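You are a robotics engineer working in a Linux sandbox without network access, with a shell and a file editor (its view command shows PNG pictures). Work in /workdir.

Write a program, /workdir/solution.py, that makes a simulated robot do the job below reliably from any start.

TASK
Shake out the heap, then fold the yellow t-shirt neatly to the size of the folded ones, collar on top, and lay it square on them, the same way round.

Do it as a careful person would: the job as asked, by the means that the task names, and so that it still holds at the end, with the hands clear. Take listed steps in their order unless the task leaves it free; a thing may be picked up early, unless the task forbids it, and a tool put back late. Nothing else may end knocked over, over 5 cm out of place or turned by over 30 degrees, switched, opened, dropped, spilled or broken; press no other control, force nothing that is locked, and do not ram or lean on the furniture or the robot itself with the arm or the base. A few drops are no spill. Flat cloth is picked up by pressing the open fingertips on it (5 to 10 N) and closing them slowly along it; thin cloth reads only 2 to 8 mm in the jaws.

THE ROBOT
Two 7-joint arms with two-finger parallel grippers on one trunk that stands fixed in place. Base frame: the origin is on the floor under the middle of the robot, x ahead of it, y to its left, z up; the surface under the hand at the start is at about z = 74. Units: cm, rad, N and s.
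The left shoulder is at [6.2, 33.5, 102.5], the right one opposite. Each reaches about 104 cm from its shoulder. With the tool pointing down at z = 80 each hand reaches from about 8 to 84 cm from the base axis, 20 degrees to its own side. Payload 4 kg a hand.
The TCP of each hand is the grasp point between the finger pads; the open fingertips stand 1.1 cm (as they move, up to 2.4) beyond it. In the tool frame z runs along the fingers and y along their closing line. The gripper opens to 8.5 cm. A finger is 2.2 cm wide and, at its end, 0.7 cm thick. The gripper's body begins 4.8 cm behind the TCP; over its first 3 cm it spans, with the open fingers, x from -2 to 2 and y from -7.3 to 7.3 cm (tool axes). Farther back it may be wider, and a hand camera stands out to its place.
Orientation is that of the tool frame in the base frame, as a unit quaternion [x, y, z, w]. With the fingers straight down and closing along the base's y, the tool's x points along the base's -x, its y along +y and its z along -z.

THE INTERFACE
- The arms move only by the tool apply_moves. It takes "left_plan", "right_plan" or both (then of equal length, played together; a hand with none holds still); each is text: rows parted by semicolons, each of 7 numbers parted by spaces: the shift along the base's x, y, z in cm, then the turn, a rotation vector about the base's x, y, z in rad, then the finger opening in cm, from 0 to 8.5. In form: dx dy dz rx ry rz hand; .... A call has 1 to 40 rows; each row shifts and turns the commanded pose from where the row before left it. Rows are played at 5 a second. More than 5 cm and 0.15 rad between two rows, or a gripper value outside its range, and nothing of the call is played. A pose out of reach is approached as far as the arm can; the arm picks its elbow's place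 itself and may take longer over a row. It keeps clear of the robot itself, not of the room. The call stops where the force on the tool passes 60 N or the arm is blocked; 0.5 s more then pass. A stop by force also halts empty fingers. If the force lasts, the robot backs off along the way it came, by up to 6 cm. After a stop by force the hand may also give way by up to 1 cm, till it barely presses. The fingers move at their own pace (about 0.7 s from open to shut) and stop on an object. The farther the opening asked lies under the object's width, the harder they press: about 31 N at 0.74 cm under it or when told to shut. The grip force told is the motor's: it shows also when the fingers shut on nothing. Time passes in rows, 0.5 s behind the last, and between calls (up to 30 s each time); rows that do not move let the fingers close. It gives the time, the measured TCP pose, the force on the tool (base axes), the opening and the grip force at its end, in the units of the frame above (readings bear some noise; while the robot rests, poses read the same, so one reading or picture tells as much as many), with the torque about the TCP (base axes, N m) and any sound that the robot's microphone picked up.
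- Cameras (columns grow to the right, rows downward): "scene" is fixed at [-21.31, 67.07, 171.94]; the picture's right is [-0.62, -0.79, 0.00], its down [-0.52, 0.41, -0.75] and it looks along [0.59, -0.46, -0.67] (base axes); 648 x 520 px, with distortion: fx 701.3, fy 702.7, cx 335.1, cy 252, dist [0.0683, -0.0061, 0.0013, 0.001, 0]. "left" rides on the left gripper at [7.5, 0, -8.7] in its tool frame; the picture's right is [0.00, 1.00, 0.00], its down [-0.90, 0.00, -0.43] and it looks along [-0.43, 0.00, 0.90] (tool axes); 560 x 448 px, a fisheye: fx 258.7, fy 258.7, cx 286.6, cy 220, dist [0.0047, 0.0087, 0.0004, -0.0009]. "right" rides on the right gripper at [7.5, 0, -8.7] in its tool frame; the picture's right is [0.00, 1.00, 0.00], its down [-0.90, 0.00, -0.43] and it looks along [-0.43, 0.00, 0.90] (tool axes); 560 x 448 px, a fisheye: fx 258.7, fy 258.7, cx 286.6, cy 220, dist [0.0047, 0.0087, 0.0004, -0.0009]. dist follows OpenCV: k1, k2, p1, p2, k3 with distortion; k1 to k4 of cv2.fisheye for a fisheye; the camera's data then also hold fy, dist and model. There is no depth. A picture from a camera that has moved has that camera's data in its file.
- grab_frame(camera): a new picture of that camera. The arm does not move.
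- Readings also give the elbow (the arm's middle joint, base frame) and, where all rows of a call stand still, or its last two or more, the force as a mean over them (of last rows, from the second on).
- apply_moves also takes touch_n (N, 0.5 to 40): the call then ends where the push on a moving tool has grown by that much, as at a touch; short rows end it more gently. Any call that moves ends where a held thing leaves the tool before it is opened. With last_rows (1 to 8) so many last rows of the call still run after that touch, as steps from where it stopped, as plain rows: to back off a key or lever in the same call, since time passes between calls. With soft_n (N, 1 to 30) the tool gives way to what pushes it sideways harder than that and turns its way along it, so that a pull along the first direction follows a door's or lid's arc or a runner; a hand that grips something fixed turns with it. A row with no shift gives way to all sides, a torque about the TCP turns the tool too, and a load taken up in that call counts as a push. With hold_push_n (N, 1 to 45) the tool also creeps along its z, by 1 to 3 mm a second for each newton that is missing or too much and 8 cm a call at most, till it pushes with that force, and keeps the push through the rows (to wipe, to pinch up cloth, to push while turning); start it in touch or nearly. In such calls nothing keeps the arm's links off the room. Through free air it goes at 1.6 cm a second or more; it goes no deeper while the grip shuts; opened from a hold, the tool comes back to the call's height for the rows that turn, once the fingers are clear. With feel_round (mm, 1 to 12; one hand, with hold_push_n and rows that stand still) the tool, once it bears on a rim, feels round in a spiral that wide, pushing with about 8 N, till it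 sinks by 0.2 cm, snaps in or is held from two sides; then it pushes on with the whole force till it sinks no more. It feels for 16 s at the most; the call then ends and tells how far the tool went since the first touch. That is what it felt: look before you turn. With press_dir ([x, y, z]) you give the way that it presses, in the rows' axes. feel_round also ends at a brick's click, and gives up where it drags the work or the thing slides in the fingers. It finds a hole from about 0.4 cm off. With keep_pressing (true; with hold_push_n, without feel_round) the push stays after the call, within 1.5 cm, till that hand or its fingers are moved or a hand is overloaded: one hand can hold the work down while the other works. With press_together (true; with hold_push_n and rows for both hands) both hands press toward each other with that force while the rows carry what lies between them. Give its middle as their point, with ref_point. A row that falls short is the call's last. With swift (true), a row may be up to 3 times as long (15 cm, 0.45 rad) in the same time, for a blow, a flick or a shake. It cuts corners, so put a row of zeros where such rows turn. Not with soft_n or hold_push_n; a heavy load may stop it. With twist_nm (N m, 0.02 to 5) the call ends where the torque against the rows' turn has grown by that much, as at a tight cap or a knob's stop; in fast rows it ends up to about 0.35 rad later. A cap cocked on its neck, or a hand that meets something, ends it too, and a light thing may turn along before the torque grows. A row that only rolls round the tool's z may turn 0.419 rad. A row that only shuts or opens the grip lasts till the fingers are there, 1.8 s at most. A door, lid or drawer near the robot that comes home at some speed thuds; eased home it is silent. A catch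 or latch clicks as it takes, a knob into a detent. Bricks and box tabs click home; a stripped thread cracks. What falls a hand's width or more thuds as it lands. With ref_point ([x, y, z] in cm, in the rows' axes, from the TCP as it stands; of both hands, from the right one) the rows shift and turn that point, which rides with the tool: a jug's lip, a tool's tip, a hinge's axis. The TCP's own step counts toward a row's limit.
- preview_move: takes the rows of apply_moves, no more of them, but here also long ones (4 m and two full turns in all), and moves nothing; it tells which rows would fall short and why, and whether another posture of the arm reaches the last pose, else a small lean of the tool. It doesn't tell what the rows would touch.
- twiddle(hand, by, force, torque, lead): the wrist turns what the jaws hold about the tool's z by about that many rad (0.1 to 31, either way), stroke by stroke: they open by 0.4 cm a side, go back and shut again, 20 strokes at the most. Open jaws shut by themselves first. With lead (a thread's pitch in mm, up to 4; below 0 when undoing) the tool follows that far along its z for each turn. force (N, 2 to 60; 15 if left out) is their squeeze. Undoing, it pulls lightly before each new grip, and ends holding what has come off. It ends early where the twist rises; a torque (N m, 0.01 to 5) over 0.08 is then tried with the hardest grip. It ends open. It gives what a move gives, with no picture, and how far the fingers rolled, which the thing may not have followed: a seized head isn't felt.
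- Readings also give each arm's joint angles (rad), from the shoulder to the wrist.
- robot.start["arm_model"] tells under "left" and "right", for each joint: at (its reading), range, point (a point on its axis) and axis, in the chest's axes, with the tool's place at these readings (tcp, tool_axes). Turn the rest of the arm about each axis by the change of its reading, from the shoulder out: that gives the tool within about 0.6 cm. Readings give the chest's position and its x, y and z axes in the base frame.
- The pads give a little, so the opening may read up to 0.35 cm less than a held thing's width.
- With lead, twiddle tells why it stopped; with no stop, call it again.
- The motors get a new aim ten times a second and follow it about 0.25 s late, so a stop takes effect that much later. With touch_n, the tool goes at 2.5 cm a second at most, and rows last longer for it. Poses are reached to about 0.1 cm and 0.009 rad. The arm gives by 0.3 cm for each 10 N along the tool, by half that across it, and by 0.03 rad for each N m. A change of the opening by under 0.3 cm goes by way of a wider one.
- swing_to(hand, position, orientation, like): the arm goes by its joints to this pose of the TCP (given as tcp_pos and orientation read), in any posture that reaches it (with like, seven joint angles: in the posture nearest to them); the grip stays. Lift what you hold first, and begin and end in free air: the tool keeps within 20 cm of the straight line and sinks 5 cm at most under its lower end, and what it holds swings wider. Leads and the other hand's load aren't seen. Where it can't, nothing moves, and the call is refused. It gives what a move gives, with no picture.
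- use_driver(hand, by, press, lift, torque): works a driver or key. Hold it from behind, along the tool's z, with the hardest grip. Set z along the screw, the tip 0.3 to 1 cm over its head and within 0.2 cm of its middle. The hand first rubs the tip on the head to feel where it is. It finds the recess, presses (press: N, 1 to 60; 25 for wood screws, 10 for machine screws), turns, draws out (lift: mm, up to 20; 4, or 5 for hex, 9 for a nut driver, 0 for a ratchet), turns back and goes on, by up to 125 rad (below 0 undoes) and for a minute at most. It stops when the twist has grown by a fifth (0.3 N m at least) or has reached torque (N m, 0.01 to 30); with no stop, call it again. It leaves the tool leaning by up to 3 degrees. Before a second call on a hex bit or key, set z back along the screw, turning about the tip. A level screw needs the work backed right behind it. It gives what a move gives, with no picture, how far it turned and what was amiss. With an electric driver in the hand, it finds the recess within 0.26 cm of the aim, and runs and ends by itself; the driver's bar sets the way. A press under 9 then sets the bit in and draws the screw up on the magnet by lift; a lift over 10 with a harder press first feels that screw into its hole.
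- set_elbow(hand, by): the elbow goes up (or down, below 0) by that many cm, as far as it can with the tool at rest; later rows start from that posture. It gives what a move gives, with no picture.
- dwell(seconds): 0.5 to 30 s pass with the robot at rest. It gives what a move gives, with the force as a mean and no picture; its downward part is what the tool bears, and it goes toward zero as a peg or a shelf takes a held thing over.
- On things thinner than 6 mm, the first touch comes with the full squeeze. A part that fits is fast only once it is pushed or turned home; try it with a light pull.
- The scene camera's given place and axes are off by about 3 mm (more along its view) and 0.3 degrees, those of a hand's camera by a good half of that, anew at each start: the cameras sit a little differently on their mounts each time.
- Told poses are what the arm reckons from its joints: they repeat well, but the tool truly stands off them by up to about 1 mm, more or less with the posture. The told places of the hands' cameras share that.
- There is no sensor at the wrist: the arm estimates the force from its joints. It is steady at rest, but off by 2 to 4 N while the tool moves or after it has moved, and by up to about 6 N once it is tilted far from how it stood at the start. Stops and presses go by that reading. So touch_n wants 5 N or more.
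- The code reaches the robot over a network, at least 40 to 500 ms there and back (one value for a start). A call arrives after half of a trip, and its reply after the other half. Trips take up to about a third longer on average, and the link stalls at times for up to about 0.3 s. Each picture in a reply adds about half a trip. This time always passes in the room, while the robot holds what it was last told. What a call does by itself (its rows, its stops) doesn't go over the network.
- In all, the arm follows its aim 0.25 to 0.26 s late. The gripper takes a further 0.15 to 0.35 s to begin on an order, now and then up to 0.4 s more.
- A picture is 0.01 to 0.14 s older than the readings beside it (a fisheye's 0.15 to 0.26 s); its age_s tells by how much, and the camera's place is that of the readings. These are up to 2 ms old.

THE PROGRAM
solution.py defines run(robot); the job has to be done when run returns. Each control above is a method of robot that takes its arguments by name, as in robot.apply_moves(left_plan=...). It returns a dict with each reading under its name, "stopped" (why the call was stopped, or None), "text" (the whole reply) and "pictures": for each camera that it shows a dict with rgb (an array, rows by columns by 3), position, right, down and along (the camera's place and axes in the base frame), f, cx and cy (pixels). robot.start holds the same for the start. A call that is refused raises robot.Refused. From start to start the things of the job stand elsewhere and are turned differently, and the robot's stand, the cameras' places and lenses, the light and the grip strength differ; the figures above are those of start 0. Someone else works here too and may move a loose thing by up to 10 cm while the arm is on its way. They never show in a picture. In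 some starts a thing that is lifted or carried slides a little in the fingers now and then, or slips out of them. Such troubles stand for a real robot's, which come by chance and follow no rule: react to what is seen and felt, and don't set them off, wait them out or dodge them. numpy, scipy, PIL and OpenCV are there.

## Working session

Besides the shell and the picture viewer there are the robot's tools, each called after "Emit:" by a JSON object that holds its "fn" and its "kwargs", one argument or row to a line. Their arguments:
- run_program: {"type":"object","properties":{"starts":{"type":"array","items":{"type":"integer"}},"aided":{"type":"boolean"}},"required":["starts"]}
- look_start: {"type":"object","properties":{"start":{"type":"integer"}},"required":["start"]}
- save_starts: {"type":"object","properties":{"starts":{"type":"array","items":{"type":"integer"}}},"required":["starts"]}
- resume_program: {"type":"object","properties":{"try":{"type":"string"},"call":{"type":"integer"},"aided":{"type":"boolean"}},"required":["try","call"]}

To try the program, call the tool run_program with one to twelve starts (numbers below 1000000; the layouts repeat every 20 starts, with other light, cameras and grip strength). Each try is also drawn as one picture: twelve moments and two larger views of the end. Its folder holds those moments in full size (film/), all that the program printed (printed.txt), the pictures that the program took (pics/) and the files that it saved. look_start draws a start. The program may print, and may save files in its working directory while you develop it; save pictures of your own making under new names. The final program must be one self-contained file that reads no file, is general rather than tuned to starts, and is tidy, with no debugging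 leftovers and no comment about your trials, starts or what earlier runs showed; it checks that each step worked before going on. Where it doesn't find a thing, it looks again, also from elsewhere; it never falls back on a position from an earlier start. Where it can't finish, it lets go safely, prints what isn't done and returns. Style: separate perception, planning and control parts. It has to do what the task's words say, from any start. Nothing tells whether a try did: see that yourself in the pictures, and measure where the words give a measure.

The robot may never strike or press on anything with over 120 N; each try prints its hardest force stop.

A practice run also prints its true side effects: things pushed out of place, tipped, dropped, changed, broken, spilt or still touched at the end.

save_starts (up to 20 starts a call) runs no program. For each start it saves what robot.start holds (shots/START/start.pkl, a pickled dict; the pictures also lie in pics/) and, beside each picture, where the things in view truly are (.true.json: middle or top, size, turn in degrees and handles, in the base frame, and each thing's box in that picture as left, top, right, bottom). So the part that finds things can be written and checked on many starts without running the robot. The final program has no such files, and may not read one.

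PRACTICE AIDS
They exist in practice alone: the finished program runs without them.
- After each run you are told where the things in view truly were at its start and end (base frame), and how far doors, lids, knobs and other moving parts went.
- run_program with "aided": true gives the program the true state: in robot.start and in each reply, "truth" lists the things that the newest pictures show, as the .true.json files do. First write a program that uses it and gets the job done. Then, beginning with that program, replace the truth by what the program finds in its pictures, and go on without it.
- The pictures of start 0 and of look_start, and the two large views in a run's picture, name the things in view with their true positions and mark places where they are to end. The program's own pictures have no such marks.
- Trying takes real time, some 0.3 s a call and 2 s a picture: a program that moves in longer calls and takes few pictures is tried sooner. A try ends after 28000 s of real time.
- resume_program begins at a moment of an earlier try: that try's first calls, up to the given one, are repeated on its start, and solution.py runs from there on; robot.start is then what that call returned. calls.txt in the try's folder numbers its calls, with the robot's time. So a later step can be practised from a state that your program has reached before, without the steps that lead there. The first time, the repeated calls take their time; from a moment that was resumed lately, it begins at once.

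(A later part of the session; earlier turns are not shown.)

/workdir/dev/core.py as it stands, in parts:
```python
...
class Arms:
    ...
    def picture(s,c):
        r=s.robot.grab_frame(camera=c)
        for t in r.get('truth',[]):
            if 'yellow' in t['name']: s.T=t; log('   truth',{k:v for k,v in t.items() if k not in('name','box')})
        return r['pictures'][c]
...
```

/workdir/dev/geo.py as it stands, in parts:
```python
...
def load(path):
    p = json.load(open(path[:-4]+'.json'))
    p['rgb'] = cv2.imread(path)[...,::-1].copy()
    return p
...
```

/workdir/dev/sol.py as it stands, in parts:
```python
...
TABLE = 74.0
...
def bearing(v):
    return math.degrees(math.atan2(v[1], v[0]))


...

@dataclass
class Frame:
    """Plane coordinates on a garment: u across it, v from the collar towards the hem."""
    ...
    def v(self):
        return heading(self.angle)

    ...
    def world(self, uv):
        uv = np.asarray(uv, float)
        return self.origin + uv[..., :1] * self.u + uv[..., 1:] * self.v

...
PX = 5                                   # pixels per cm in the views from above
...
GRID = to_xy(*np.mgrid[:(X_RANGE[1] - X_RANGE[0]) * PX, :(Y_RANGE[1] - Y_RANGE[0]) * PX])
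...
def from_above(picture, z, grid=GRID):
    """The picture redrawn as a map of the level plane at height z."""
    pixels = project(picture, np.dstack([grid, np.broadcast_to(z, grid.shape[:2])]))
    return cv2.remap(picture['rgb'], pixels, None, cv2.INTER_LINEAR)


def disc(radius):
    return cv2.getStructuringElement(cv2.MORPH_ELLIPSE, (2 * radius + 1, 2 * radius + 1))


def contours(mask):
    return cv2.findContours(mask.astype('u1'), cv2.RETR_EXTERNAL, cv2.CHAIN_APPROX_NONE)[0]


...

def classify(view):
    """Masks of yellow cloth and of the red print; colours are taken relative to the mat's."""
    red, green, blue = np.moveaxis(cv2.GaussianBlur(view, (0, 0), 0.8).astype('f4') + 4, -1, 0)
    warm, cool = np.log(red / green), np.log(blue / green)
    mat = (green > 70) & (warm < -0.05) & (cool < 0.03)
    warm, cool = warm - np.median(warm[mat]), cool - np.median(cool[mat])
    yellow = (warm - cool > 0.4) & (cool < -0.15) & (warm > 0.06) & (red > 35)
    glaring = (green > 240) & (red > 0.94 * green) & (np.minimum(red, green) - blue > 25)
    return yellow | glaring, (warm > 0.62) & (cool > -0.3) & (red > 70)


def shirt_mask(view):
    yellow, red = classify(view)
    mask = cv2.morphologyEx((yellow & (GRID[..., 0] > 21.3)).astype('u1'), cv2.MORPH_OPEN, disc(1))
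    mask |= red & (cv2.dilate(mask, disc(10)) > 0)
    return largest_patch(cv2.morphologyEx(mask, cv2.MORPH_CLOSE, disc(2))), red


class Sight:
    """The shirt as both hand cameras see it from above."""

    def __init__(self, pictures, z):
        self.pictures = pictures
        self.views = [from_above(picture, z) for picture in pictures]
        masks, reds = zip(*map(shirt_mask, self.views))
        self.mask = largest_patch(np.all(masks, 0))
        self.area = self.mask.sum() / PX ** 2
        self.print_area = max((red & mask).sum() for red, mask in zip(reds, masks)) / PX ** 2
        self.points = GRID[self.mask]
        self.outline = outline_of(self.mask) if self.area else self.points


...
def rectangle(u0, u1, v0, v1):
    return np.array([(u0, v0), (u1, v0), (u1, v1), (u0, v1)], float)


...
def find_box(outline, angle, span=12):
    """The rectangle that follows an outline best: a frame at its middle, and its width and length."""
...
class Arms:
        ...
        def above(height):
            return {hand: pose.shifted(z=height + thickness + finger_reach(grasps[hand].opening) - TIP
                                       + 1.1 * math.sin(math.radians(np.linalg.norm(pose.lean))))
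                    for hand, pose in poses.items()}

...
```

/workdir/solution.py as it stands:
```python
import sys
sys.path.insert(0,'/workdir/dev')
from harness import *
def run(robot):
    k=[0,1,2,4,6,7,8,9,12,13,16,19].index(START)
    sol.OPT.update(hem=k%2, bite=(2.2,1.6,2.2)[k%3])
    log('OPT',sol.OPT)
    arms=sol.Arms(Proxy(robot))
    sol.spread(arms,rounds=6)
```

```bash
cd /workdir/runs; python3 - <<'E'
import re,glob
for f in sorted(glob.glob('006_start*/log.txt')):
    L=[l for l in open(f) if ' #' in l]; out=[]
    for i,l in enumerate(L):
        if 'pinch/' in l and (i+1==len(L) or 'pinch/' not in L[i+1]):
            a=re.findall(r'F\[ *(-?\d+) +(-?\d+) +(-?\d+)\] o([\d.]+) g(\d+)',l); b=re.findall(r'o([\d.]+) g(\d+)',L[i+1]); p=re.findall(r'F\[ *(-?\d+) +(-?\d+) +(-?\d+)\]',L[i-1])
            out.append(' '.join(f'{q[2]}>{x[2]}N,{x[3]},g{x[4]}'+('' if abs(float(y[1])-float(x[4]))<4 else f'>{y[1]}')+('!' if float(y[0])<.08 else '') for x,y,q in zip(a,b,p)))
    print(f[9:11],' | '.join(out))
E
grep -h STOP 006_start*/log.txt | sed 's/.*STOP//' | sed 's/[0-9.]\+/N/g' | sort | uniq -c; grep -B12 'not in the fingers' 006_start4/log.txt 006_start9/log.txt 006_start6/log.txt -h| grep -v '>>> \(see\|two\)\|sight\|truth\|look' | cut -c8-250
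```

```text
0/ 1>1N,0.31,g7 | 8>8N,0.36,g31 2>2N,0.31,g6 | 1>1N,0.48,g4 3>1N,0.43,g4>31 | 7>6N,0.53,g4 2>3N,0.29,g30 | 5>5N,0.41,g8 2>4N,0.36,g30 | 6>8N,0.43,g3>31 2>2N,0.29,g31
1/ 6>6N,0.41,g24 | 5>6N,0.36,g6 7>5N,0.41,g24 | 6>5N,0.36,g5 4>4N,0.24,g24 | 8>11N,0.44,g24 6>7N,0.24,g24 | 1>4N,0.24,g24 8>9N,0.41,g24 | 3>2N,0.44,g4>24 6>6N,0.56,g4>24
12 6>6N,0.36,g8 | 4>1N,0.48,g8 5>6N,0.52,g4 | 9>7N,0.52,g3>25 2>2N,0.4,g3>26 | 6>5N,0.24,g26 6>6N,0.6,g14>25 | 7>6N,0.36,g26 5>7N,0.44,g26 | 8>5N,0.36,g26 4>6N,0.4,g26
13 3>3N,0.45,g22 | 6>6N,0.51,g4 2>4N,0.51,g5 | 7>6N,0.45,g22 9>6N,0.51,g10>22 | 5>4N,0.39,g23 4>5N,0.51,g15 | 8>5N,0.45,g14 7>5N,0.39,g22 | 8>6N,0.39,g23 7>6N,0.36,g23
16 6>11N,0.46,g33 | 3>4N,0.53,g33 6>8N,0.3,g34 | 5>7N,0.27,g34 6>7N,0.34,g14 | 3>3N,0.34,g6 6>5N,0.42,g4>34 | 1>1N,0.46,g34 7>6N,0.27,g33 | 1>3N,0.27,g34 7>7N,0.34,g7
19 3>5N,0.23,g44 | 9>10N,0.43,g5>44 6>5N,0.29,g44 | 5>0N,0.23,g44 6>7N,0.32,g14 | 9>10N,0.23,g44 6>6N,0.29,g14
2/ 2>3N,0.29,g39 | 1>3N,0.45,g4>39 8>7N,0.35,g10 | 1>3N,0.51,g6 7>6N,0.24,g39 | 5>6N,0.24,g39 8>8N,0.24,g39 | 6>8N,0.29,g38 6>6N,0.29,g13 | 4>5N,0.32,g39 6>7N,0.48,g12>7
4/ 2>3N,0.59,g6 | 6>8N,0.65,g4 7>6N,0.59,g5 | 5>1N,0.47,g23 | 6>6N,0.47,g23 7>6N,0.78,g12 | 4>8N,0.4,g4 8>6N,0.65,g20 | 2>6N,0.37,g23 4>5N,0.43,g23
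6/ 1>1N,0.21,g43 | 3>0N,0.0,g36! | 4>3N,0.44,g12 | 5>3N,0.36,g44 7>3N,0.6,g9 | 3>7N,0.23,g44 4>4N,0.31,g44 | 6>7N,0.21,g44 6>6N,0.23,g15
7/ 5>7N,0.68,g5>25 | 2>4N,0.25,g26 | 8>7N,0.6,g4>26 3>4N,0.6,g8 | 8>6N,0.47,g6 2>3N,0.4,g6 | 8>7N,0.45,g26 3>1N,0.25,g26 | 6>8N,0.65,g5 5>5N,0.53,g3>26
8/ 2>3N,0.48,g7 | 3>6N,0.23,g44 6>4N,0.32,g44 | 5>6N,0.32,g19 5>5N,0.44,g14 | 1>0N,0.36,g4>44 5>5N,0.44,g6 | 2>1N,0.23,g45 2>3N,0.23,g44 | 5>6N,0.48,g6>44 2>3N,0.32,g20
9/ 3>2N,0.45,g22 | 4>5N,0.49,g4 5>1N,0.45,g3 | 5>7N,0.53,g4>22 3>3N,0.38,g22 | 1>1N,0.24,g21 4>4N,0.45,g22 | 1>0N,0.03,g0! 3>4N,0.56,g3 | 4>2N,0.63,g4>22
      8  stopped in row N (left hand): the force on the tool changed by as much as was asked; the commanded pose now lies on the row's line, as far along as the tool got
      1  stopped in row N (left hand): the held thing left the tool; the commanded pose is now the measured one
     24  stopped in row N (right hand): the force on the tool changed by as much as was asked; the commanded pose now lies on the row's line, as far along as the tool got
 #17 t=37.3 pinch/hang_by_two l:[41.4 28.4 87.2] y-223 ln[0 0] F[-1  2 -1] o4.03 g0 e[ 21  40 141] r:[45.2 -3.9 87.3] y-187 ln[0 0] F[0 0 0] o4.03 g0 e[ 20 -13 137] 
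 #18 t=38.8 pinch/hang_by_two l:[41.4 28.5 74.8] y-223 ln[0 0] F[1 2 0] o4.03 g0 e[ 31  38 136] r:[45.1 -4.  74.7] y-188 ln[0 0] F[-1  0 -1] o4.03 g0 e[ 25  -9 132] 
 #19 t=40.2 pinch/hang_by_two/spread l:[41.5 28.5 74.2] y-223 ln[0 0] F[0 3 6] o4.09 g0 e[ 31  38 136] r:[45.2 -3.8 74. ] y-187 ln[0 0] F[-2  1  7] o4.12 g1 e[ 25  -9 131] 
 #20 t=46.8 pinch/hang_by_two/spread l:[41.4 28.4 74.4] y-224 ln[0 0] F[-1  1  8] o0.65 g4 e[ 31  38 136] r:[45.2 -3.7 74.2] y-188 ln[1 0] F[-1  2  6] o0.59 g5 e[ 25  -9 131] 
 #21 t=49.8 hang_by_two/spread l:[ 46.7  32.7 118.7] y-225 ln[4 0] F[ 1  1 -1] o0.56 g2 e[ 15  38 143] r:[ 49.3   1.2 118.6] y-189 ln[10  8] F[ 0  1 -1] o0.56 g4 e[ 18 -18 140] 
 #22 t=52.9 hang_by_two/spread l:[ 46.3  37.9 118.7] y-225 ln[4 0] F[ 0  1 -1] o0.0 g19 e[ 14  39 143] r:[ 49.7  -4.1 118.7] y-189 ln[10  8] F[ 0  1 -1] o0.56 g3 e[ 16 -20 141] STOP stopped in row 7 (left hand): the held thing left the tool; t
 >>> span 42.08721967232945
 #23 t=53.8 hang_by_two/spread l:[ 46.3  36.7 119. ] y-225 ln[4 0] F[ 0  0 -1] o0.0 g19 e[ 14  39 143] r:[ 49.7  -2.8 119. ] y-189 ln[9 6] F[ 0  0 -1] o0.56 g4 e[ 18 -19 140] 
 #24 t=57.0 shake/hang_by_two/spread l:[ 46.2  36.8 119. ] y-225 ln[4 0] F[ 0  2 -1] o0.0 g19 e[ 14  39 143] r:[ 49.7  -2.8 119. ] y-189 ln[9 6] F[ 0  0 -1] o0.56 g4 e[ 18 -19 140] 
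 >>> setback the cloth is not in the fingers

 #54 t=114.1 let_go/hang_by_two/spread l:[29.2 38.4 76.2] y-189 ln[-10  -2] F[0 1 2] o4.03 g0 e[ 27  36 139] r:[32.9 -4.4 76.2] y-168 ln[0 0] F[ 0  1 -1] o4.03 g0 e[ 20 -13 137] 
 #55 t=115.6 let_go/hang_by_two/spread l:[29.2 38.4 87.2] y-189 ln[-10  -2] F[-1  0  1] o3.99 g0 e[ 15  34 144] r:[32.9 -4.3 87.3] y-168 ln[0 0] F[1 0 0] o4.03 g0 e[ 14 -19 141] 
 #59 t=119.7 pinch/hang_by_two l:[28.8 37.9 87.5] y-148 ln[-10  -6] F[ 0  1 -1] o3.95 g0 e[ 15  34 144] r:[51.7  2.2 87.3] y-139 ln[0 0] F[ 2 -1  0] o4.03 g0 e[ 27 -14 133] 
 #60 t=121.2 pinch/hang_by_two l:[29.  37.9 75. ] y-148 ln[-10  -6] F[0 1 2] o3.95 g0 e[ 28  37 138] r:[51.6  2.1 74.9] y-139 ln[0 0] F[0 0 0] o4.03 g0 e[ 31 -11 128] 
 #61 t=122.6 pinch/hang_by_two/spread l:[28.9 37.9 74.6] y-148 ln[-10  -6] F[0 1 1] o3.95 g0 e[ 28  37 138] r:[51.6  2.1 74.1] y-139 ln[0 0] F[2 0 3] o4.03 g0 e[ 31 -10 128] 
 #62 t=129.1 pinch/hang_by_two/spread l:[28.9 37.9 74.6] y-148 ln[-10  -6] F[1 2 0] o0.03 g0 e[ 28  37 138] r:[51.5  2.2 74.3] y-138 ln[0 0] F[2 1 4] o0.56 g3 e[ 31 -11 128] 
 #63 t=132.1 hang_by_two/spread l:[ 46.2  37.6 119. ] y-176 ln[4 0] F[-1  0  1] o0.03 g0 e[ 14  32 144] r:[ 49.9  -3.7 118.9] y-166 ln[9 5] F[ 2  1 -2] o0.56 g3 e[ 19 -21 141] 
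 >>> setback the cloth is not in the fingers

 #13 t=27.5 let_go/recover/spread l:[45.3  4.  80.2] y-184 ln[ 14 -10] F[-1  1  0] o5.04 g0 e[ 36  35 132] r:[ 40.  -40.  112.2] y-180 ln[0 0] F[1 1 0] o5.04 g0 e[ 10 -32 144] 
 #14 t=29.0 let_go/recover/spread l:[45.2  4.1 91.2] y-184 ln[ 14 -10] F[0 1 0] o5.04 g0 e[ 32  38 135] r:[ 40.  -40.  123.2] y-180 ln[0 0] F[ 1  0 -1] o4.99 g0 e[ 13 -31 144] 
 #18 t=35.2 hang_by_one/spread r:[ 40.1 -39.8 111.9] y-180 ln[0 0] F[ 1 -1  0] o8.53 g0 e[ 10 -32 144] 
 #19 t=37.5 pinch/hang_by_one l:[44.1 13.  87.6] y-178 ln[0 0] F[0 1 0] o3.95 g0 e[ 35  41 132] 
 #20 t=39.0 pinch/hang_by_one l:[43.9 12.8 75.1] y-178 ln[0 0] F[0 1 3] o3.95 g0 e[ 41  39 126] 
 #21 t=40.5 pinch/hang_by_one/spread l:[43.9 12.9 74.8] y-178 ln[0 0] F[0 0 3] o4.0 g0 e[ 41  39 125] 
 #22 t=43.2 pinch/hang_by_one/spread l:[43.8 12.8 74.7] y-178 ln[0 0] F[1 0 0] o0.0 g36 e[ 41  39 125] 
 #23 t=46.3 hang_by_one/spread l:[ 44.  15. 128.] y-178 ln[16 -8] F[-1  1  1] o0.0 g36 e[ 19  40 142] 
 >>> setback the cloth is not in the fingers
```

```bash
cd /workdir; sed -n 150,200p dev/core.py; grep -h close runs/005*/log.txt | grep -o 'o[0-9.]* g[0-9.]*' | tr '\n' ';' | cut -c1-2500; echo; grep -n "stop\|latch" runs/006_start9/calls.txt | head -3; sed -n 60,63p runs/006_start9/calls.txt | cut -c1-700
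```

```text
    def picture(s,c):
        r=s.robot.grab_frame(camera=c)
        for t in r.get('truth',[]):
            if 'yellow' in t['name']: s.T=t; log('   truth',{k:v for k,v in t.items() if k not in('name','box')})
        return r['pictures'][c]
    def look(s,centre=(45,15),z=TABLE+.4,height=42,tag='',gap=13):
        s.travel({h:Pose([centre[0]+1,centre[1]+sg*gap,TABLE+height],-180) for h,sg in zip(HANDS,(1,-1))},grip=8.5,tag='look')
        s.pics=[s.picture(h) for h in HANDS]; s.views=[top_view(p,z) for p in s.pics]
        m=biggest(cloth_mask(s.views[0])&cloth_mask(s.views[1]))
        c,r=to_px(np.array(centre,float)).astype(int)
        cv2.imwrite(f'top{s.n:02d}{tag}.png',np.hstack([np.pad(v,((200,200),(200,200),(0,0)))[r+50:r+350,c+40:c+360] for v in s.views])[...,::-1]); s.n+=1
        return m
    def pinch(s,grasps,w=3.,keep={},push=7,clear=1.0):
        """grasps: hand -> Pose whose tip is on the cloth's surface"""
        def at(p,dz): return p.shifted(dz=dz+1.1*math.sin(math.radians(np.linalg.norm(p.lean)))+reach_of(w)-TIP)
        s.travel({h:at(p,12) for h,p in grasps.items()},grip=w,tag='above')
        s.follow({h:at(p,clear) for h,p in grasps.items()},step=3.5,tag='down')
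        n=4
        s.play({h:[[0,0,0,0,0,0,w]]*5+[[*(keep.get(h,np.zeros(2))/n),0,0,0,0,w*(1-(i+1)/n)] for i in range(n)]+[[0,0,0,0,0,0,0]] for h in grasps},'close',hold_push_n=push)
    def release(s,hands,away={},w=3.,up=11):
        s.play({h:[[0,0,0.15,0,0,0,w]]+[[0,0,0,0,0,0,w]]*2 for h in hands},'open')
        s.follow({h:[s.pose(h).shifted(*away.get(h,(0,0)),0.7),s.pose(h).shifted(*away.get(h,(0,0)),up)] for h in hands},tag='up')
o0.36 g9.9;o0.0 g4.6;o0.0 g24.3;o0.0 g25.9;o0.0 g23.2;o0.0 g24.5;o2.93 g0.1;o2.69 g0.0;o0.0 g25.3;o0.0 g25.2;o0.0 g25.0;o0.0 g25.4;o0.37 g23.6;o0.15 g13.9;o0.22 g24.0;o0.22 g18.1;o0.22 g24.5;o0.33 g17.1;o3.03 g0.0;o3.0 g0.0;o0.37 g24.6;o0.33 g3.4;o0.33 g6.6;o0.33 g23.8;o0.35 g8.5;o0.32 g8.2;o0.35 g30.5;o0.48 g3.8;o0.61 g4.8;o0.51 g5.7;o0.35 g29.3;o0.67 g5.7;o0.13 g12.1;o0.19 g18.4;o0.67 g15.4;o0.16 g29.7;o0.41 g11.0;o0.27 g12.9;o0.19 g24.4;o0.16 g20.6;o0.0 g24.8;o0.0 g25.7;o0.32 g38.8;o0.32 g9.2;o0.24 g38.9;o0.24 g39.1;o0.0 g28.6;o0.0 g31.5;o0.19 g30.5;o0.35 g10.0;o0.0 g30.7;o0.0 g31.3;o0.19 g12.7;o0.45 g10.6;o0.31 g6.7;o0.23 g14.8;o0.27 g14.7;o0.27 g15.6;o0.27 g14.6;o0.35 g7.7;o3.0 g0.1;o2.96 g0.0;o0.31 g7.7;o0.16 g30.8;o0.32 g20.3;o0.23 g25.2;o0.8 g3.5;o0.4 g31.8;o0.0 g23.0;o0.0 g25.5;o0.32 g21.3;o0.32 g7.6;o0.23 g19.3;o0.23 g18.3;o0.23 g24.9;o0.23 g24.6;o3.0 g0.0;o3.04 g0.1;o0.76 g3.0;o0.32 g21.7;o0.36 g10.2;o0.0 g19.5;o0.27 g26.9;o0.23 g9.0;o0.42 g3.4;o0.34 g18.1;o0.32 g27.4;o0.23 g20.3;o0.52 g6.0;o0.29 g41.8;o0.56 g4.6;o0.76 g5.5;o0.32 g42.0;o0.29 g42.2;o0.36 g5.2;o0.0 g31.8;o0.16 g42.2;o0.0 g0.0;o0.32 g11.1;o0.28 g5.6;o0.6 g4.0;o0.24 g22.5;o0.32 g25.4;o0.56 g4.0;o0.41 g25.2;o0.64 g3.5;o0.24 g25.9;o0.24 g26.1;o0.41 g25.8;o0.0 g21.2;o0.24 g10.7;o0.37 g8.6;o0.24 g37.4;o0.27 g37.8;

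60 121.2 s apply_moves
61 122.6 s apply_moves
62 129.1 s apply_moves
63 132.1 s apply_moves
```

```bash
cd /workdir; sed -n 1,200p dev/ctl.py | grep -n -A22 "def pinch"; grep -n -i "pinch\|close" runs/004_start0/solution.py | head; grep -h -i "close\|shut" runs/004*/log.txt | cut -c1-200 | head -24
```

```text
107:    def pinch(s,w=4.,press=0.15,mode='rows',**hands):
108-        H={h:(np.array(v[0],float),v[1],np.array(v[2] if len(v)>2 else (0,0),float)) for h,v in hands.items()}
109-        def z0(ln): a=math.radians(np.linalg.norm(ln)); return TABLE+tip(w)*math.cos(a)+1.1*math.sin(a)
110-        def at(p,ln,dz):
111-            a=np.linalg.norm(ln); o=ln/max(a,1e-9)*tip(w)*math.sin(math.radians(a))
112-            return [*(p-o),z0(ln)+dz]
113-        s.go(**{h:(at(p,ln,12),yaw,w,ln) for h,(p,yaw,ln) in H.items()},step=12,turn=0.3,swift=True,tag='above')
114-        s.go(**{h:[(at(p,ln,2),),(at(p,ln,-press),)] for h,(p,yaw,ln) in H.items()},step=3,tag='down')
115-        if mode=='one':
116-            s.play({h:[[0,0,tip(0)-tip(w),0,0,0,0],[0,0,0,0,0,0,0]] for h in hands},'close')
117-        else:
118-            n=5; ws=np.linspace(w,0,n+1)
119-            s.play({h:[[0.06*(-1)**i,0,tip(b)-tip(a),0,0,0,b] for i,(a,b) in enumerate(zip(ws,ws[1:]))]+[[-0.06,0,0,0,0,0,0]] for h in hands},'close')
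120-    def release(s,hands,w=3.5,away=(0,0),up=12):
121-        s.go(**{h:(None,None,w) for h in hands},tag='open')
122-        a=np.array([*away,0.])
123-        s.go(**{h:[(s.pos(h)+a+[0,0,1.5],),(s.pos(h)+a+[0,0,up],)] for h in hands},tag='up')
124-    def shake(s,hands,vec,n=3):
125-        v=np.array(vec,float); rows=[]
126-        for i in range(n): rows+=[[*v,0,0,0,0],[*(-v),0,0,0,0]]
127-        s.play({h:rows for h in hands},'shake',swift=True)
128-def truth(robot):
129-    t=robot.start['truth']; t=t if isinstance(t,list) else t['things']
11:    b.pinch(left=([39.5,21],-180),right=([47.8,6.5],-180),mode=mode)
23:    b.pinch(w=w,left=(L-1.5*u-(w/2-.5)*n,y0),right=(R+1.5*u-(w/2-.5)*n,y0),mode=mode)
[  92.9 t=15.9] close l:[39.64, 20.76, 76.6] F[-0.1, -2.2, 7.3] o0.29 g30.9 r:[47.85, 6.77, 76.83] F[1.6, 3.1, 11.3] o0.65 g3.0 
[ 258.4 t=46.5] close l:[52.72, 26.83, 76.61] F[-2.4, 0.0, 7.2] o0.79 g4.4 r:[52.1, 1.4, 76.56] F[-1.0, -0.5, 6.9] o0.31 g30.3 
[  94.1 t=14.5] close l:[39.66, 20.71, 76.63] F[1.1, -2.6, 8.6] o0.7 g1.6 r:[47.93, 6.79, 76.89] F[-1.0, 3.1, 8.6] o0.67 g2.6 
[ 228.2 t=38.8] close l:[49.64, 28.78, 76.62] F[-4.1, -0.7, 6.7] o0.37 g23.3 r:[51.87, 3.54, 76.63] F[-2.4, -0.3, 5.5] o0.33 g15.0 
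[  31.7 t=7.9] close l:[39.66, 20.72, 76.6] F[-1.7, -3.1, 9.9] o0.32 g29.6 r:[47.88, 6.74, 76.82] F[-0.4, 2.4, 7.8] o0.29 g30.1 
[ 145.4 t=29.9] close l:[54.25, 26.72, 76.61] F[-2.6, 0.8, 5.2] o0.35 g29.8 r:[51.29, 1.47, 76.62] F[-1.0, 0.3, 4.2] o0.32 g30.0 
[  42.6 t=9.0] close l:[39.62, 20.91, 76.63] F[-0.2, -1.2, 5.7] o0.32 g31.5 r:[48.01, 6.55, 76.84] F[1.0, 1.7, 7.2] o0.32 g32.0 
[ 201.4 t=41.4] close l:[53.62, 26.9, 76.62] F[-2.3, 0.5, 8.7] o0.24 g31.7 r:[52.9, 1.59, 76.6] F[-1.0, 0.2, 8.0] o0.43 g4.2 
[  32.6 t=8.9] close l:[39.59, 20.8, 76.66] F[-0.1, -0.7, 8.9] o0.32 g38.8 r:[47.92, 6.67, 76.85] F[-0.5, -0.1, 6.8] o0.45 g6.1 
[ 146.3 t=30.9] close l:[53.1, 26.96, 76.66] F[-2.4, 0.5, 8.0] o0.32 g39.1 r:[52.4, 1.88, 76.62] F[-1.8, -1.0, 4.7] o0.4 g38.2 
[  30.3 t=8.7] close l:[39.66, 20.82, 76.59] F[-0.6, -2.9, 8.5] o0.31 g31.2 r:[47.91, 6.79, 76.84] F[0.7, 1.9, 9.8] o0.39 g9.1 
[ 144.1 t=31.9] close l:[53.34, 26.26, 76.59] F[-2.9, -0.9, 7.4] o0.27 g30.7 r:[52.93, 1.15, 76.63] F[-1.4, 0.3, 5.8] o0.23 g30.5 
[ 105.9 t=15.9] close l:[39.61, 20.77, 76.63] F[3.2, -3.0, 7.7] o0.61 g3.3 r:[47.88, 6.62, 76.81] F[1.8, -1.1, 5.9] o0.32 g22.8 
[ 212.9 t=39.2] close l:[52.95, 26.86, 76.57] F[-1.2, 1.3, 6.3] o0.36 g32.0 r:[52.38, 1.49, 76.59] F[-1.5, -0.8, 5.0] o0.36 g24.5 
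[  28.8 t=7.8] close l:[39.61, 20.89, 76.61] F[-1.9, -1.8, 8.4] o0.32 g24.6 r:[47.84, 6.77, 76.86] F[-1.7, -0.4, 7.7] o0.4 g7.5 
[ 135.0 t=28.2] close l:[52.61, 26.55, 76.62] F[-2.0, -0.7, 8.6] o0.36 g25.0 r:[52.8, 0.96, 76.6] F[-2.0, -0.2, 6.4] o0.4 g25.2 
[  99.9 t=15.1] close l:[39.62, 20.75, 76.6] F[1.6, -2.7, 8.3] o0.27 g26.9 r:[47.94, 6.78, 76.88] F[0.4, 1.9, 8.2] o0.68 g2.6 
[ 240.6 t=44.7] close l:[54.04, 26.71, 76.58] F[0.3, -0.9, 5.5] o0.27 g24.8 r:[53.4, 1.6, 76.6] F[-0.2, 0.1, 6.3] o0.3 g26.9 
[  41.1 t=10.0] close l:[39.64, 20.77, 76.64] F[-1.6, -2.0, 5.8] o0.32 g41.8 r:[47.93, 6.64, 76.76] F[-2.4, -1.3, 7.2] o0.23 g42.0 
[ 221.8 t=37.7] close l:[51.89, 29.05, 76.62] F[-2.0, 2.1, 6.7] o0.29 g42.2 r:[50.32, 3.91, 76.62] F[-2.6, -1.7, 5.7] o0.4 g5.2 
[  29.9 t=8.7] close l:[39.66, 20.77, 76.66] F[1.3, -3.9, 5.8] o0.32 g25.9 r:[47.89, 6.61, 76.82] F[1.7, 1.3, 6.8] o0.41 g6.9 
[ 143.4 t=31.4] close l:[54.5, 26.92, 76.63] F[-2.6, -0.8, 5.4] o0.24 g25.4 r:[51.84, 1.46, 76.6] F[-0.4, -1.2, 4.0] o0.28 g25.8 
[  27.9 t=7.9] close l:[39.63, 20.81, 76.64] F[0.1, 0.5, 8.7] o0.27 g37.9 r:[47.9, 6.57, 76.82] F[-2.0, 2.6, 4.2] o0.41 g5.3 
[ 140.0 t=28.7] close l:[54.44, 27.17, 76.66] F[-0.4, 0.8, 7.0] o0.24 g38.0 r:[51.75, 1.85, 76.59] F[-0.2, 0.0, 0.9] o0.24 g38.0 
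```

```bash
cd /workdir/runs; sed -n '/>>> hem/,$p' 006_start6/log.txt | grep ' #' | cut -c8-260 | sed -e 's/F\[[^]]*\]//g' -e 's/ o[0-9.]* g[0-9]*//g' | head -9;  sed -n '/>>> hem 4.41/,$p' 006_start13/log.txt | grep ' #' | cut -c8-260 | sed -e 's/F\[[^]]*\]//g' -e 's/ o[0-9.]* g[0-9]*//g' | head -9; python3 -c "
import pickle;d=pickle.load(open('/workdir/shots/0/start.pkl','rb'))
for j in d['arm_model']['left']['joints']: print(j)
"; cat ../dev/kin.py | head -60
```

```text
 #70 t=147.6 pinch/lay_by_hem l:[51.  28.3 87.2] y-183 ln[0 0]  e[ 30  48 133] r:[49.9  2.  87.1] y-183 ln[0 0]  e[ 22  -8 132] 
 #71 t=149.1 pinch/lay_by_hem l:[51.  28.3 74.6] y-183 ln[0 0]  e[ 37  49 127] r:[50.1  2.1 74.8] y-183 ln[0 0]  e[ 26  -5 127] 
 #72 t=150.6 pinch/lay_by_hem/spread l:[51.  28.3 74.3] y-183 ln[0 0]  e[ 37  49 127] r:[50.1  2.3 74.1] y-183 ln[0 0]  e[ 26  -5 126] 
 #73 t=152.0 pinch/lay_by_hem/spread l:[51.  27.5 74.4] y-183 ln[0 0]  e[ 37  48 127] r:[50.2  3.1 74.2] y-183 ln[0 0]  e[ 26  -4 126] 
 #74 t=157.2 lay_by_hem/spread l:[ 57.1  32.9 117.7] y-271 ln[ 7 -2]  e[ 29  47 135] r:[ 32.8  32.9 117.7] y-271 ln[-13  42]  e[ 16  -9 136] 
 #75 t=158.8 shake/lay_by_hem/spread l:[ 57.2  32.9 117.7] y-271 ln[ 7 -2]  e[ 29  47 135] r:[ 32.7  32.9 117.6] y-271 ln[-13  41]  e[ 16  -9 136] 
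 #76 t=162.5 lay_by_hem/spread l:[57.3  3.3 80.4] y-271 ln[-3 -5]  e[ 47  35 113] r:[32.8  2.1 78.9] y-271 ln[1 9]  e[ 11  -7 135] 
 #77 t=163.4 recover/spread l:[57.3  3.3 80.1] y-271 ln[-3 -5]  e[ 47  35 113] r:[32.8  2.1 79. ] y-271 ln[1 9]  e[ 11  -7 135] 
 #78 t=165.2 let_go/recover/spread l:[57.3  3.3 80.2] y-271 ln[-3 -5]  e[ 47  35 113] r:[32.8  2.  79.1] y-271 ln[1 9]  e[ 11  -7 135] 
 #43 t=91.7 pinch/lay_by_hem l:[32.  -4.2 87.5] y-180 ln[21  0]  e[  9  15 140] r:[57.2 -3.2 87.4] y-0 ln[12  0]  e[ 39 -31 128] 
 #44 t=93.1 pinch/lay_by_hem l:[32.  -4.2 75.1] y-180 ln[21  0]  e[ 10   6 134] r:[57.2 -3.2 74.9] y0 ln[12  0]  e[ 43 -29 123] 
 #45 t=94.5 pinch/lay_by_hem/spread l:[32.3 -4.2 74.4] y-180 ln[20  0]  e[ 10   5 134] r:[57.3 -3.2 74.3] y0 ln[12  0]  e[ 43 -29 123] 
 #46 t=96.6 pinch/lay_by_hem/spread l:[32.3 -3.2 74.5] y-180 ln[21  0]  e[ 10   5 134] r:[57.3 -2.2 74.4] y0 ln[12  0]  e[ 43 -29 123] 
 #47 t=104.2 lay_by_hem/spread l:[ 57.5  32.9 117.7] y-362 ln[19 38]  e[ 19  27 142] r:[ 32.5  32.9 117.8] y-182 ln[15 68]  e[ 20 -26 142] 
 #48 t=105.4 shake/lay_by_hem/spread l:[ 57.5  33.  117.7] y-362 ln[20 38]  e[ 19  27 142] r:[ 32.4  32.9 117.9] y-182 ln[15 68]  e[ 20 -26 141] 
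 #49 t=110.1 lay_by_hem/spread l:[57.5 -3.  75.1] y-362 ln[4 6]  e[ 36  13 124] r:[32.5 -3.  75. ] y-182 ln[13 10]  e[ 19 -14 138] 
 #50 t=111.3 let_go/lay_by_hem/spread l:[57.5 -3.  75.2] y-362 ln[4 6]  e[ 36  13 124] r:[32.5 -3.1 75.1] y-182 ln[13 10]  e[ 19 -14 138] 
 #51 t=112.7 let_go/lay_by_hem/spread l:[57.5 -4.5 86.2] y-362 ln[4 6]  e[ 34  14 127] r:[32.6 -4.6 86.1] y-182 ln[13 10]  e[ 11 -23 143] 
import numpy as np, pickle
from scipy.spatial.transform import Rotation as Rot
from scipy.optimize import least_squares
from ctl import down
S=pickle.load(open('/workdir/shots/0/start.pkl','rb'))
CH=np.array(S['chest position'])
def rodr(a,t):
    K=np.array([[0,-a[2],a[1]],[a[2],0,-a[0]],[-a[1],a[0],0]]); return np.eye(3)+np.sin(t)*K+(1-np.cos(t))*K@K
def fk(h,q,full=False):
    m=S['arm_model'][h]; R=np.eye(3); t=np.zeros(3); P=[];A=[]
    for i in range(7):
        a=np.array(m['axis'][i]); a=a/np.linalg.norm(a); p=np.array(m['point'][i])
        P.append(R@p+t+CH);A.append(R@a)
        Ri=rodr(a,q[i]-m['at'][i]); t=t+R@(p-Ri@p); R=R@Ri
    p=R@np.array(m['tcp'])+t+CH; Rt=R@np.array(m['tool_axes']).T
    return (p,Rt,np.array(P),np.array(A)) if full else (p,Rt)
def ik(h,p,r,q0,iters=60):
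    lo,hi=np.array(S['arm_model'][h]['range']).T; q=np.array(q0,float); Rd=r.as_matrix()
    for _ in range(iters):
        pp,R,P,A=fk(h,q,True)
        e=np.r_[(np.array(p)-pp)/30,Rot.from_matrix(Rd@R.T).as_rotvec()]
        if np.linalg.norm(e)<1e-3: break
        J=np.vstack([np.cross(A,pp-P).T/30,A.T])
        free=np.ones(7,bool)
        for _ in range(3):
            Jf=J*free; dq=Jf.T@np.linalg.solve(Jf@Jf.T+1e-3*np.eye(6),e)
            bad=((q+dq>hi)&(q>=hi-1e-6))|((q+dq<lo)&(q<=lo+1e-6))
            if not (bad&free).any(): break
            free&=~bad
        dq*=min(1,0.2/max(abs(dq).max(),1e-9)); q=np.clip(q+dq,lo,hi)
    return q,np.linalg.norm(e[:3])*30,np.linalg.norm(e[3:])
if __name__=='__main__':
    print(fk('left',[1.136,0.571,1.56,0.979,-0.654,2.051,-3.065]))
    for h in ['left','right']:
      for pitch in [0,-30,-60]:
        print(h,'pitch',pitch,' max z; cols y=',list(range(-30,71,20)))
        for x in [25,35,45,55,65,75]:
            row=[]
            for y in range(-30,71,20):
                q=S['arm_model'][h]['at']; best=0
                for z in range(76,165,4):
                    q,ep,er=ik(h,[x,y,z],down(0,pitch),q)
                    if ep<.3 and er<.02: best=z
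                    elif best: break
                row.append(best)
            print(x,row)Traceback (most recent call last):
  File "<string>", line 3, in <module>
    for j in d['arm_model']['left']['joints']: print(j)
             ~~~~~~~~~~~~~~~~~~~~~~^^^^^^^^^^
KeyError: 'joints'
```

```bash
cd /workdir/dev; python3 - <<'E'
import re
s=open('sol.py').read()
# perception: pile
s=s.replace('''def classify(view):
    """Masks of yellow cloth and of the red print; colours are taken relative to the mat's."""
    red, green, blue = np.moveaxis(cv2.GaussianBlur(view, (0, 0), 0.8).astype('f4') + 4, -1, 0)
    warm, cool = np.log(red / green), np.log(blue / green)
    mat = (green > 70) & (warm < -0.05) & (cool < 0.03)
    warm, cool = warm - np.median(warm[mat]), cool - np.median(cool[mat])
    yellow = (warm - cool > 0.4) & (cool < -0.15) & (warm > 0.06) & (red > 35)
    glaring = (green > 240) & (red > 0.94 * green) & (np.minimum(red, green) - blue > 25)
    return yellow | glaring, (warm > 0.62) & (cool > -0.3) & (red > 70)


def shirt_mask(view):
    yellow, red = classify(view)
    mask = cv2.morphologyEx((yellow & (GRID[..., 0] > 21.3)).astype('u1'), cv2.MORPH_OPEN, disc(1))
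''','''def classify(view):
    """Masks of yellow cloth, pink cloth and the red print; colours are taken relative to the mat's."""
    red, green, blue = np.moveaxis(cv2.GaussianBlur(view, (0, 0), 0.8).astype('f4') + 4, -1, 0)
    warm, cool = np.log(red / green), np.log(blue / green)
    mat = (green > 70) & (warm < -0.05) & (cool < 0.03)
    warm, cool = warm - np.median(warm[mat]), cool - np.median(cool[mat])
    yellow = (warm - cool > 0.4) & (cool < -0.15) & (warm > 0.06) & (red > 35)
    glaring = (green > 240) & (red > 0.94 * green) & (np.minimum(red, green) - blue > 25)
    pink = (warm > 0.14) & (cool > -0.02) & (warm > cool) & (red > 90)
    return {'yellow': yellow | glaring, 'pink': pink, 'red': (warm > 0.62) & (cool > -0.3) & (red > 70)}


def cloth_mask(view, colour):
    masks = classify(view)
    red = masks['red']
    mask = cv2.morphologyEx((masks[colour] & (GRID[..., 0] > 21.3)).astype('u1'), cv2.MORPH_OPEN, disc(1))
''')
s=s.replace('''    """The shirt as both hand cameras see it from above."""

    def __init__(self, pictures, z):''','''    """The largest piece of cloth of a colour, as both hand cameras see it from above at height z."""

    def __init__(self, pictures, z, colour='yellow'):''')
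s=s.replace("zip(*map(shirt_mask, self.views))","zip(*(cloth_mask(view, colour) for view in self.views))")
s=s.replace('''        self.print_area = max((red & mask).sum() for red, mask in zip(reds, masks)) / PX ** 2
''','''        self.prints = [GRID[red & mask] for red, mask in zip(reds, masks)]
        self.print_area = max(map(len, self.prints)) / PX ** 2
''')
s=s.replace('''@dataclass
class Corner:''','''def print_height(sight):
    """Height of the print, from where the two cameras see its middle."""
    (a, b), (p, q) = [np.asarray(picture['position']) for picture in sight.pictures], [np.r_[xy.mean(0), sight.z] for xy in sight.prints]
    along = np.linalg.lstsq(np.c_[p - a, b - q], b - a, rcond=None)[0]
    return (a + along[0] * (p - a))[2]


@dataclass
class Folded:
    """A folded shirt: a frame at its middle, its width and length, and the height of its top."""
    frame: Frame
    size: np.ndarray
    z: float


def find_folded(pictures, colour):
    """A folded shirt that lies face up; its print is nearer to the fold than to the collar."""
    sight = Sight(pictures, TABLE + 4, colour)
    if min(map(len, sight.prints)) < 3 * PX ** 2:
        return None
    sight = Sight(pictures, print_height(sight), colour)
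    frame, size = find_box(sight.outline, bearing(sight.prints[0].mean(0) - sight.points.mean(0)), 40)
    return Folded(frame, size, sight.z)


@dataclass
class Corner:''')
s=s.replace("        self.pictures = pictures\n","        self.pictures, self.z = pictures, z\n")
open('sol.py','w').write(s)
E
cat > /tmp/t.py <<'E'
import sys,glob,json,pickle; sys.path.insert(0,'/workdir/dev')
import sol, numpy as np, cv2
from geo import load
np.set_printoptions(precision=1,suppress=True)
ims=[]
for st in (0,14,23,3):
    fs=sorted(glob.glob(f'/workdir/runs/005_start{st}/pics/*.png'))[-2:]
    P=[load(f) for f in fs]
    r=sol.find_folded(P,'pink'); print(st,r)
    T=[t for t in json.load(open(sorted(glob.glob(f'/workdir/shots/{st%20}/pics/*scene*.true.json'))[0]))['things'] if 'pink' in t['name']]; print(T)
for f in sorted(glob.glob('/workdir/runs/006*/sight00.pkl')):
    P,z=pickle.load(open(f,'rb')); s=sol.Sight(P[1:],78,'pink'); v=s.views[0].copy(); cv2.drawContours(v,sol.contours(s.mask),-1,(0,0,255),1); ims.append(v[110:320,360:570])
cv2.imwrite('/tmp/a.png',np.vstack([np.hstack(ims[:6]),np.hstack(ims[6:])])[...,::-1])
E
python3 /tmp/t.py
```

```text
0 Folded(frame=Frame(origin=array([ 40.6, -26.5]), angle=np.float64(160.01196504983685)), size=array([16.6, 18.2]), z=np.float64(77.42164107555475))
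[{'name': 'folded pink t-shirt', 'centre': [41.0, -26.6, 77.0], 'size': [18.0, 19.9, 2.0], 'yaw': -110.0, 'tilt': 0, 'foot_top_z': [76.0, 78.1], 'box': [453, 223, 562, 294]}]
14 Folded(frame=Frame(origin=array([ 46.3, -28.4]), angle=np.float64(-158.25928186274544)), size=array([15.9, 17.9]), z=np.float64(77.89308092426415))
[{'name': 'folded pink t-shirt', 'centre': [46.4, -27.8, 77.0], 'size': [18.0, 19.9, 2.0], 'yaw': -67.0, 'tilt': 0, 'foot_top_z': [76.0, 78.1], 'box': [-4, 515, 6, 525]}]
23 Folded(frame=Frame(origin=array([ 43.5, -26.6]), angle=np.float64(-159.1561870443399)), size=array([15.8, 18. ]), z=np.float64(78.3688312653534))
[{'name': 'folded pink t-shirt', 'centre': [43.3, -26.1, 77.0], 'size': [18.0, 19.9, 2.0], 'yaw': -69.0, 'tilt': 0, 'foot_top_z': [76.0, 78.1], 'box': [-1, 242, 130, 342]}]
3 Folded(frame=Frame(origin=array([ 43.5, -26.2]), angle=np.float64(-159.4693953631131)), size=array([14.3, 16.9]), z=np.float64(78.91475812329635))
[{'name': 'folded pink t-shirt', 'centre': [43.3, -26.1, 77.0], 'size': [18.0, 19.9, 2.0], 'yaw': -69.0, 'tilt': 0, 'foot_top_z': [76.0, 78.1], 'box': [-1, 242, 130, 342]}]
```

View /tmp/a.png

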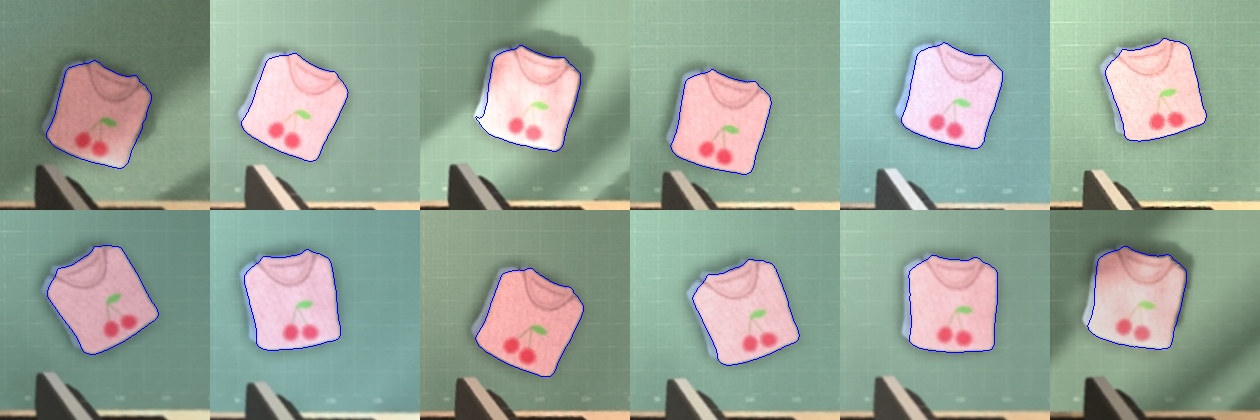

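```bash
cd /workdir/dev; cat > /tmp/t.py <<'E'
import sys,glob,json,pickle; sys.path.insert(0,'/workdir/dev')
import sol, numpy as np, cv2
from geo import load
ims=[]
for st,c,yaw in ((0,[41,-26.6],-110),(14,[46.4,-27.8],-67)):
    fs=sorted(glob.glob(f'/workdir/runs/005_start{st}/pics/*.png'))[-2:]
    F=sol.Frame(np.array(c,float),yaw+270)
    uv=(np.mgrid[:390,:390][::-1].transpose(1,2,0)-195)/15.
    for f in fs:
        v=sol.from_above(load(f),77.5,F.world(uv)); cv2.rectangle(v,(195-135,195-149),(195+135,195+149),(0,0,255),1); ims.append(v)
cv2.imwrite('/tmp/a.png',np.hstack(ims)[...,::-1])
E
python3 /tmp/t.py
```

```text
(no output)
```

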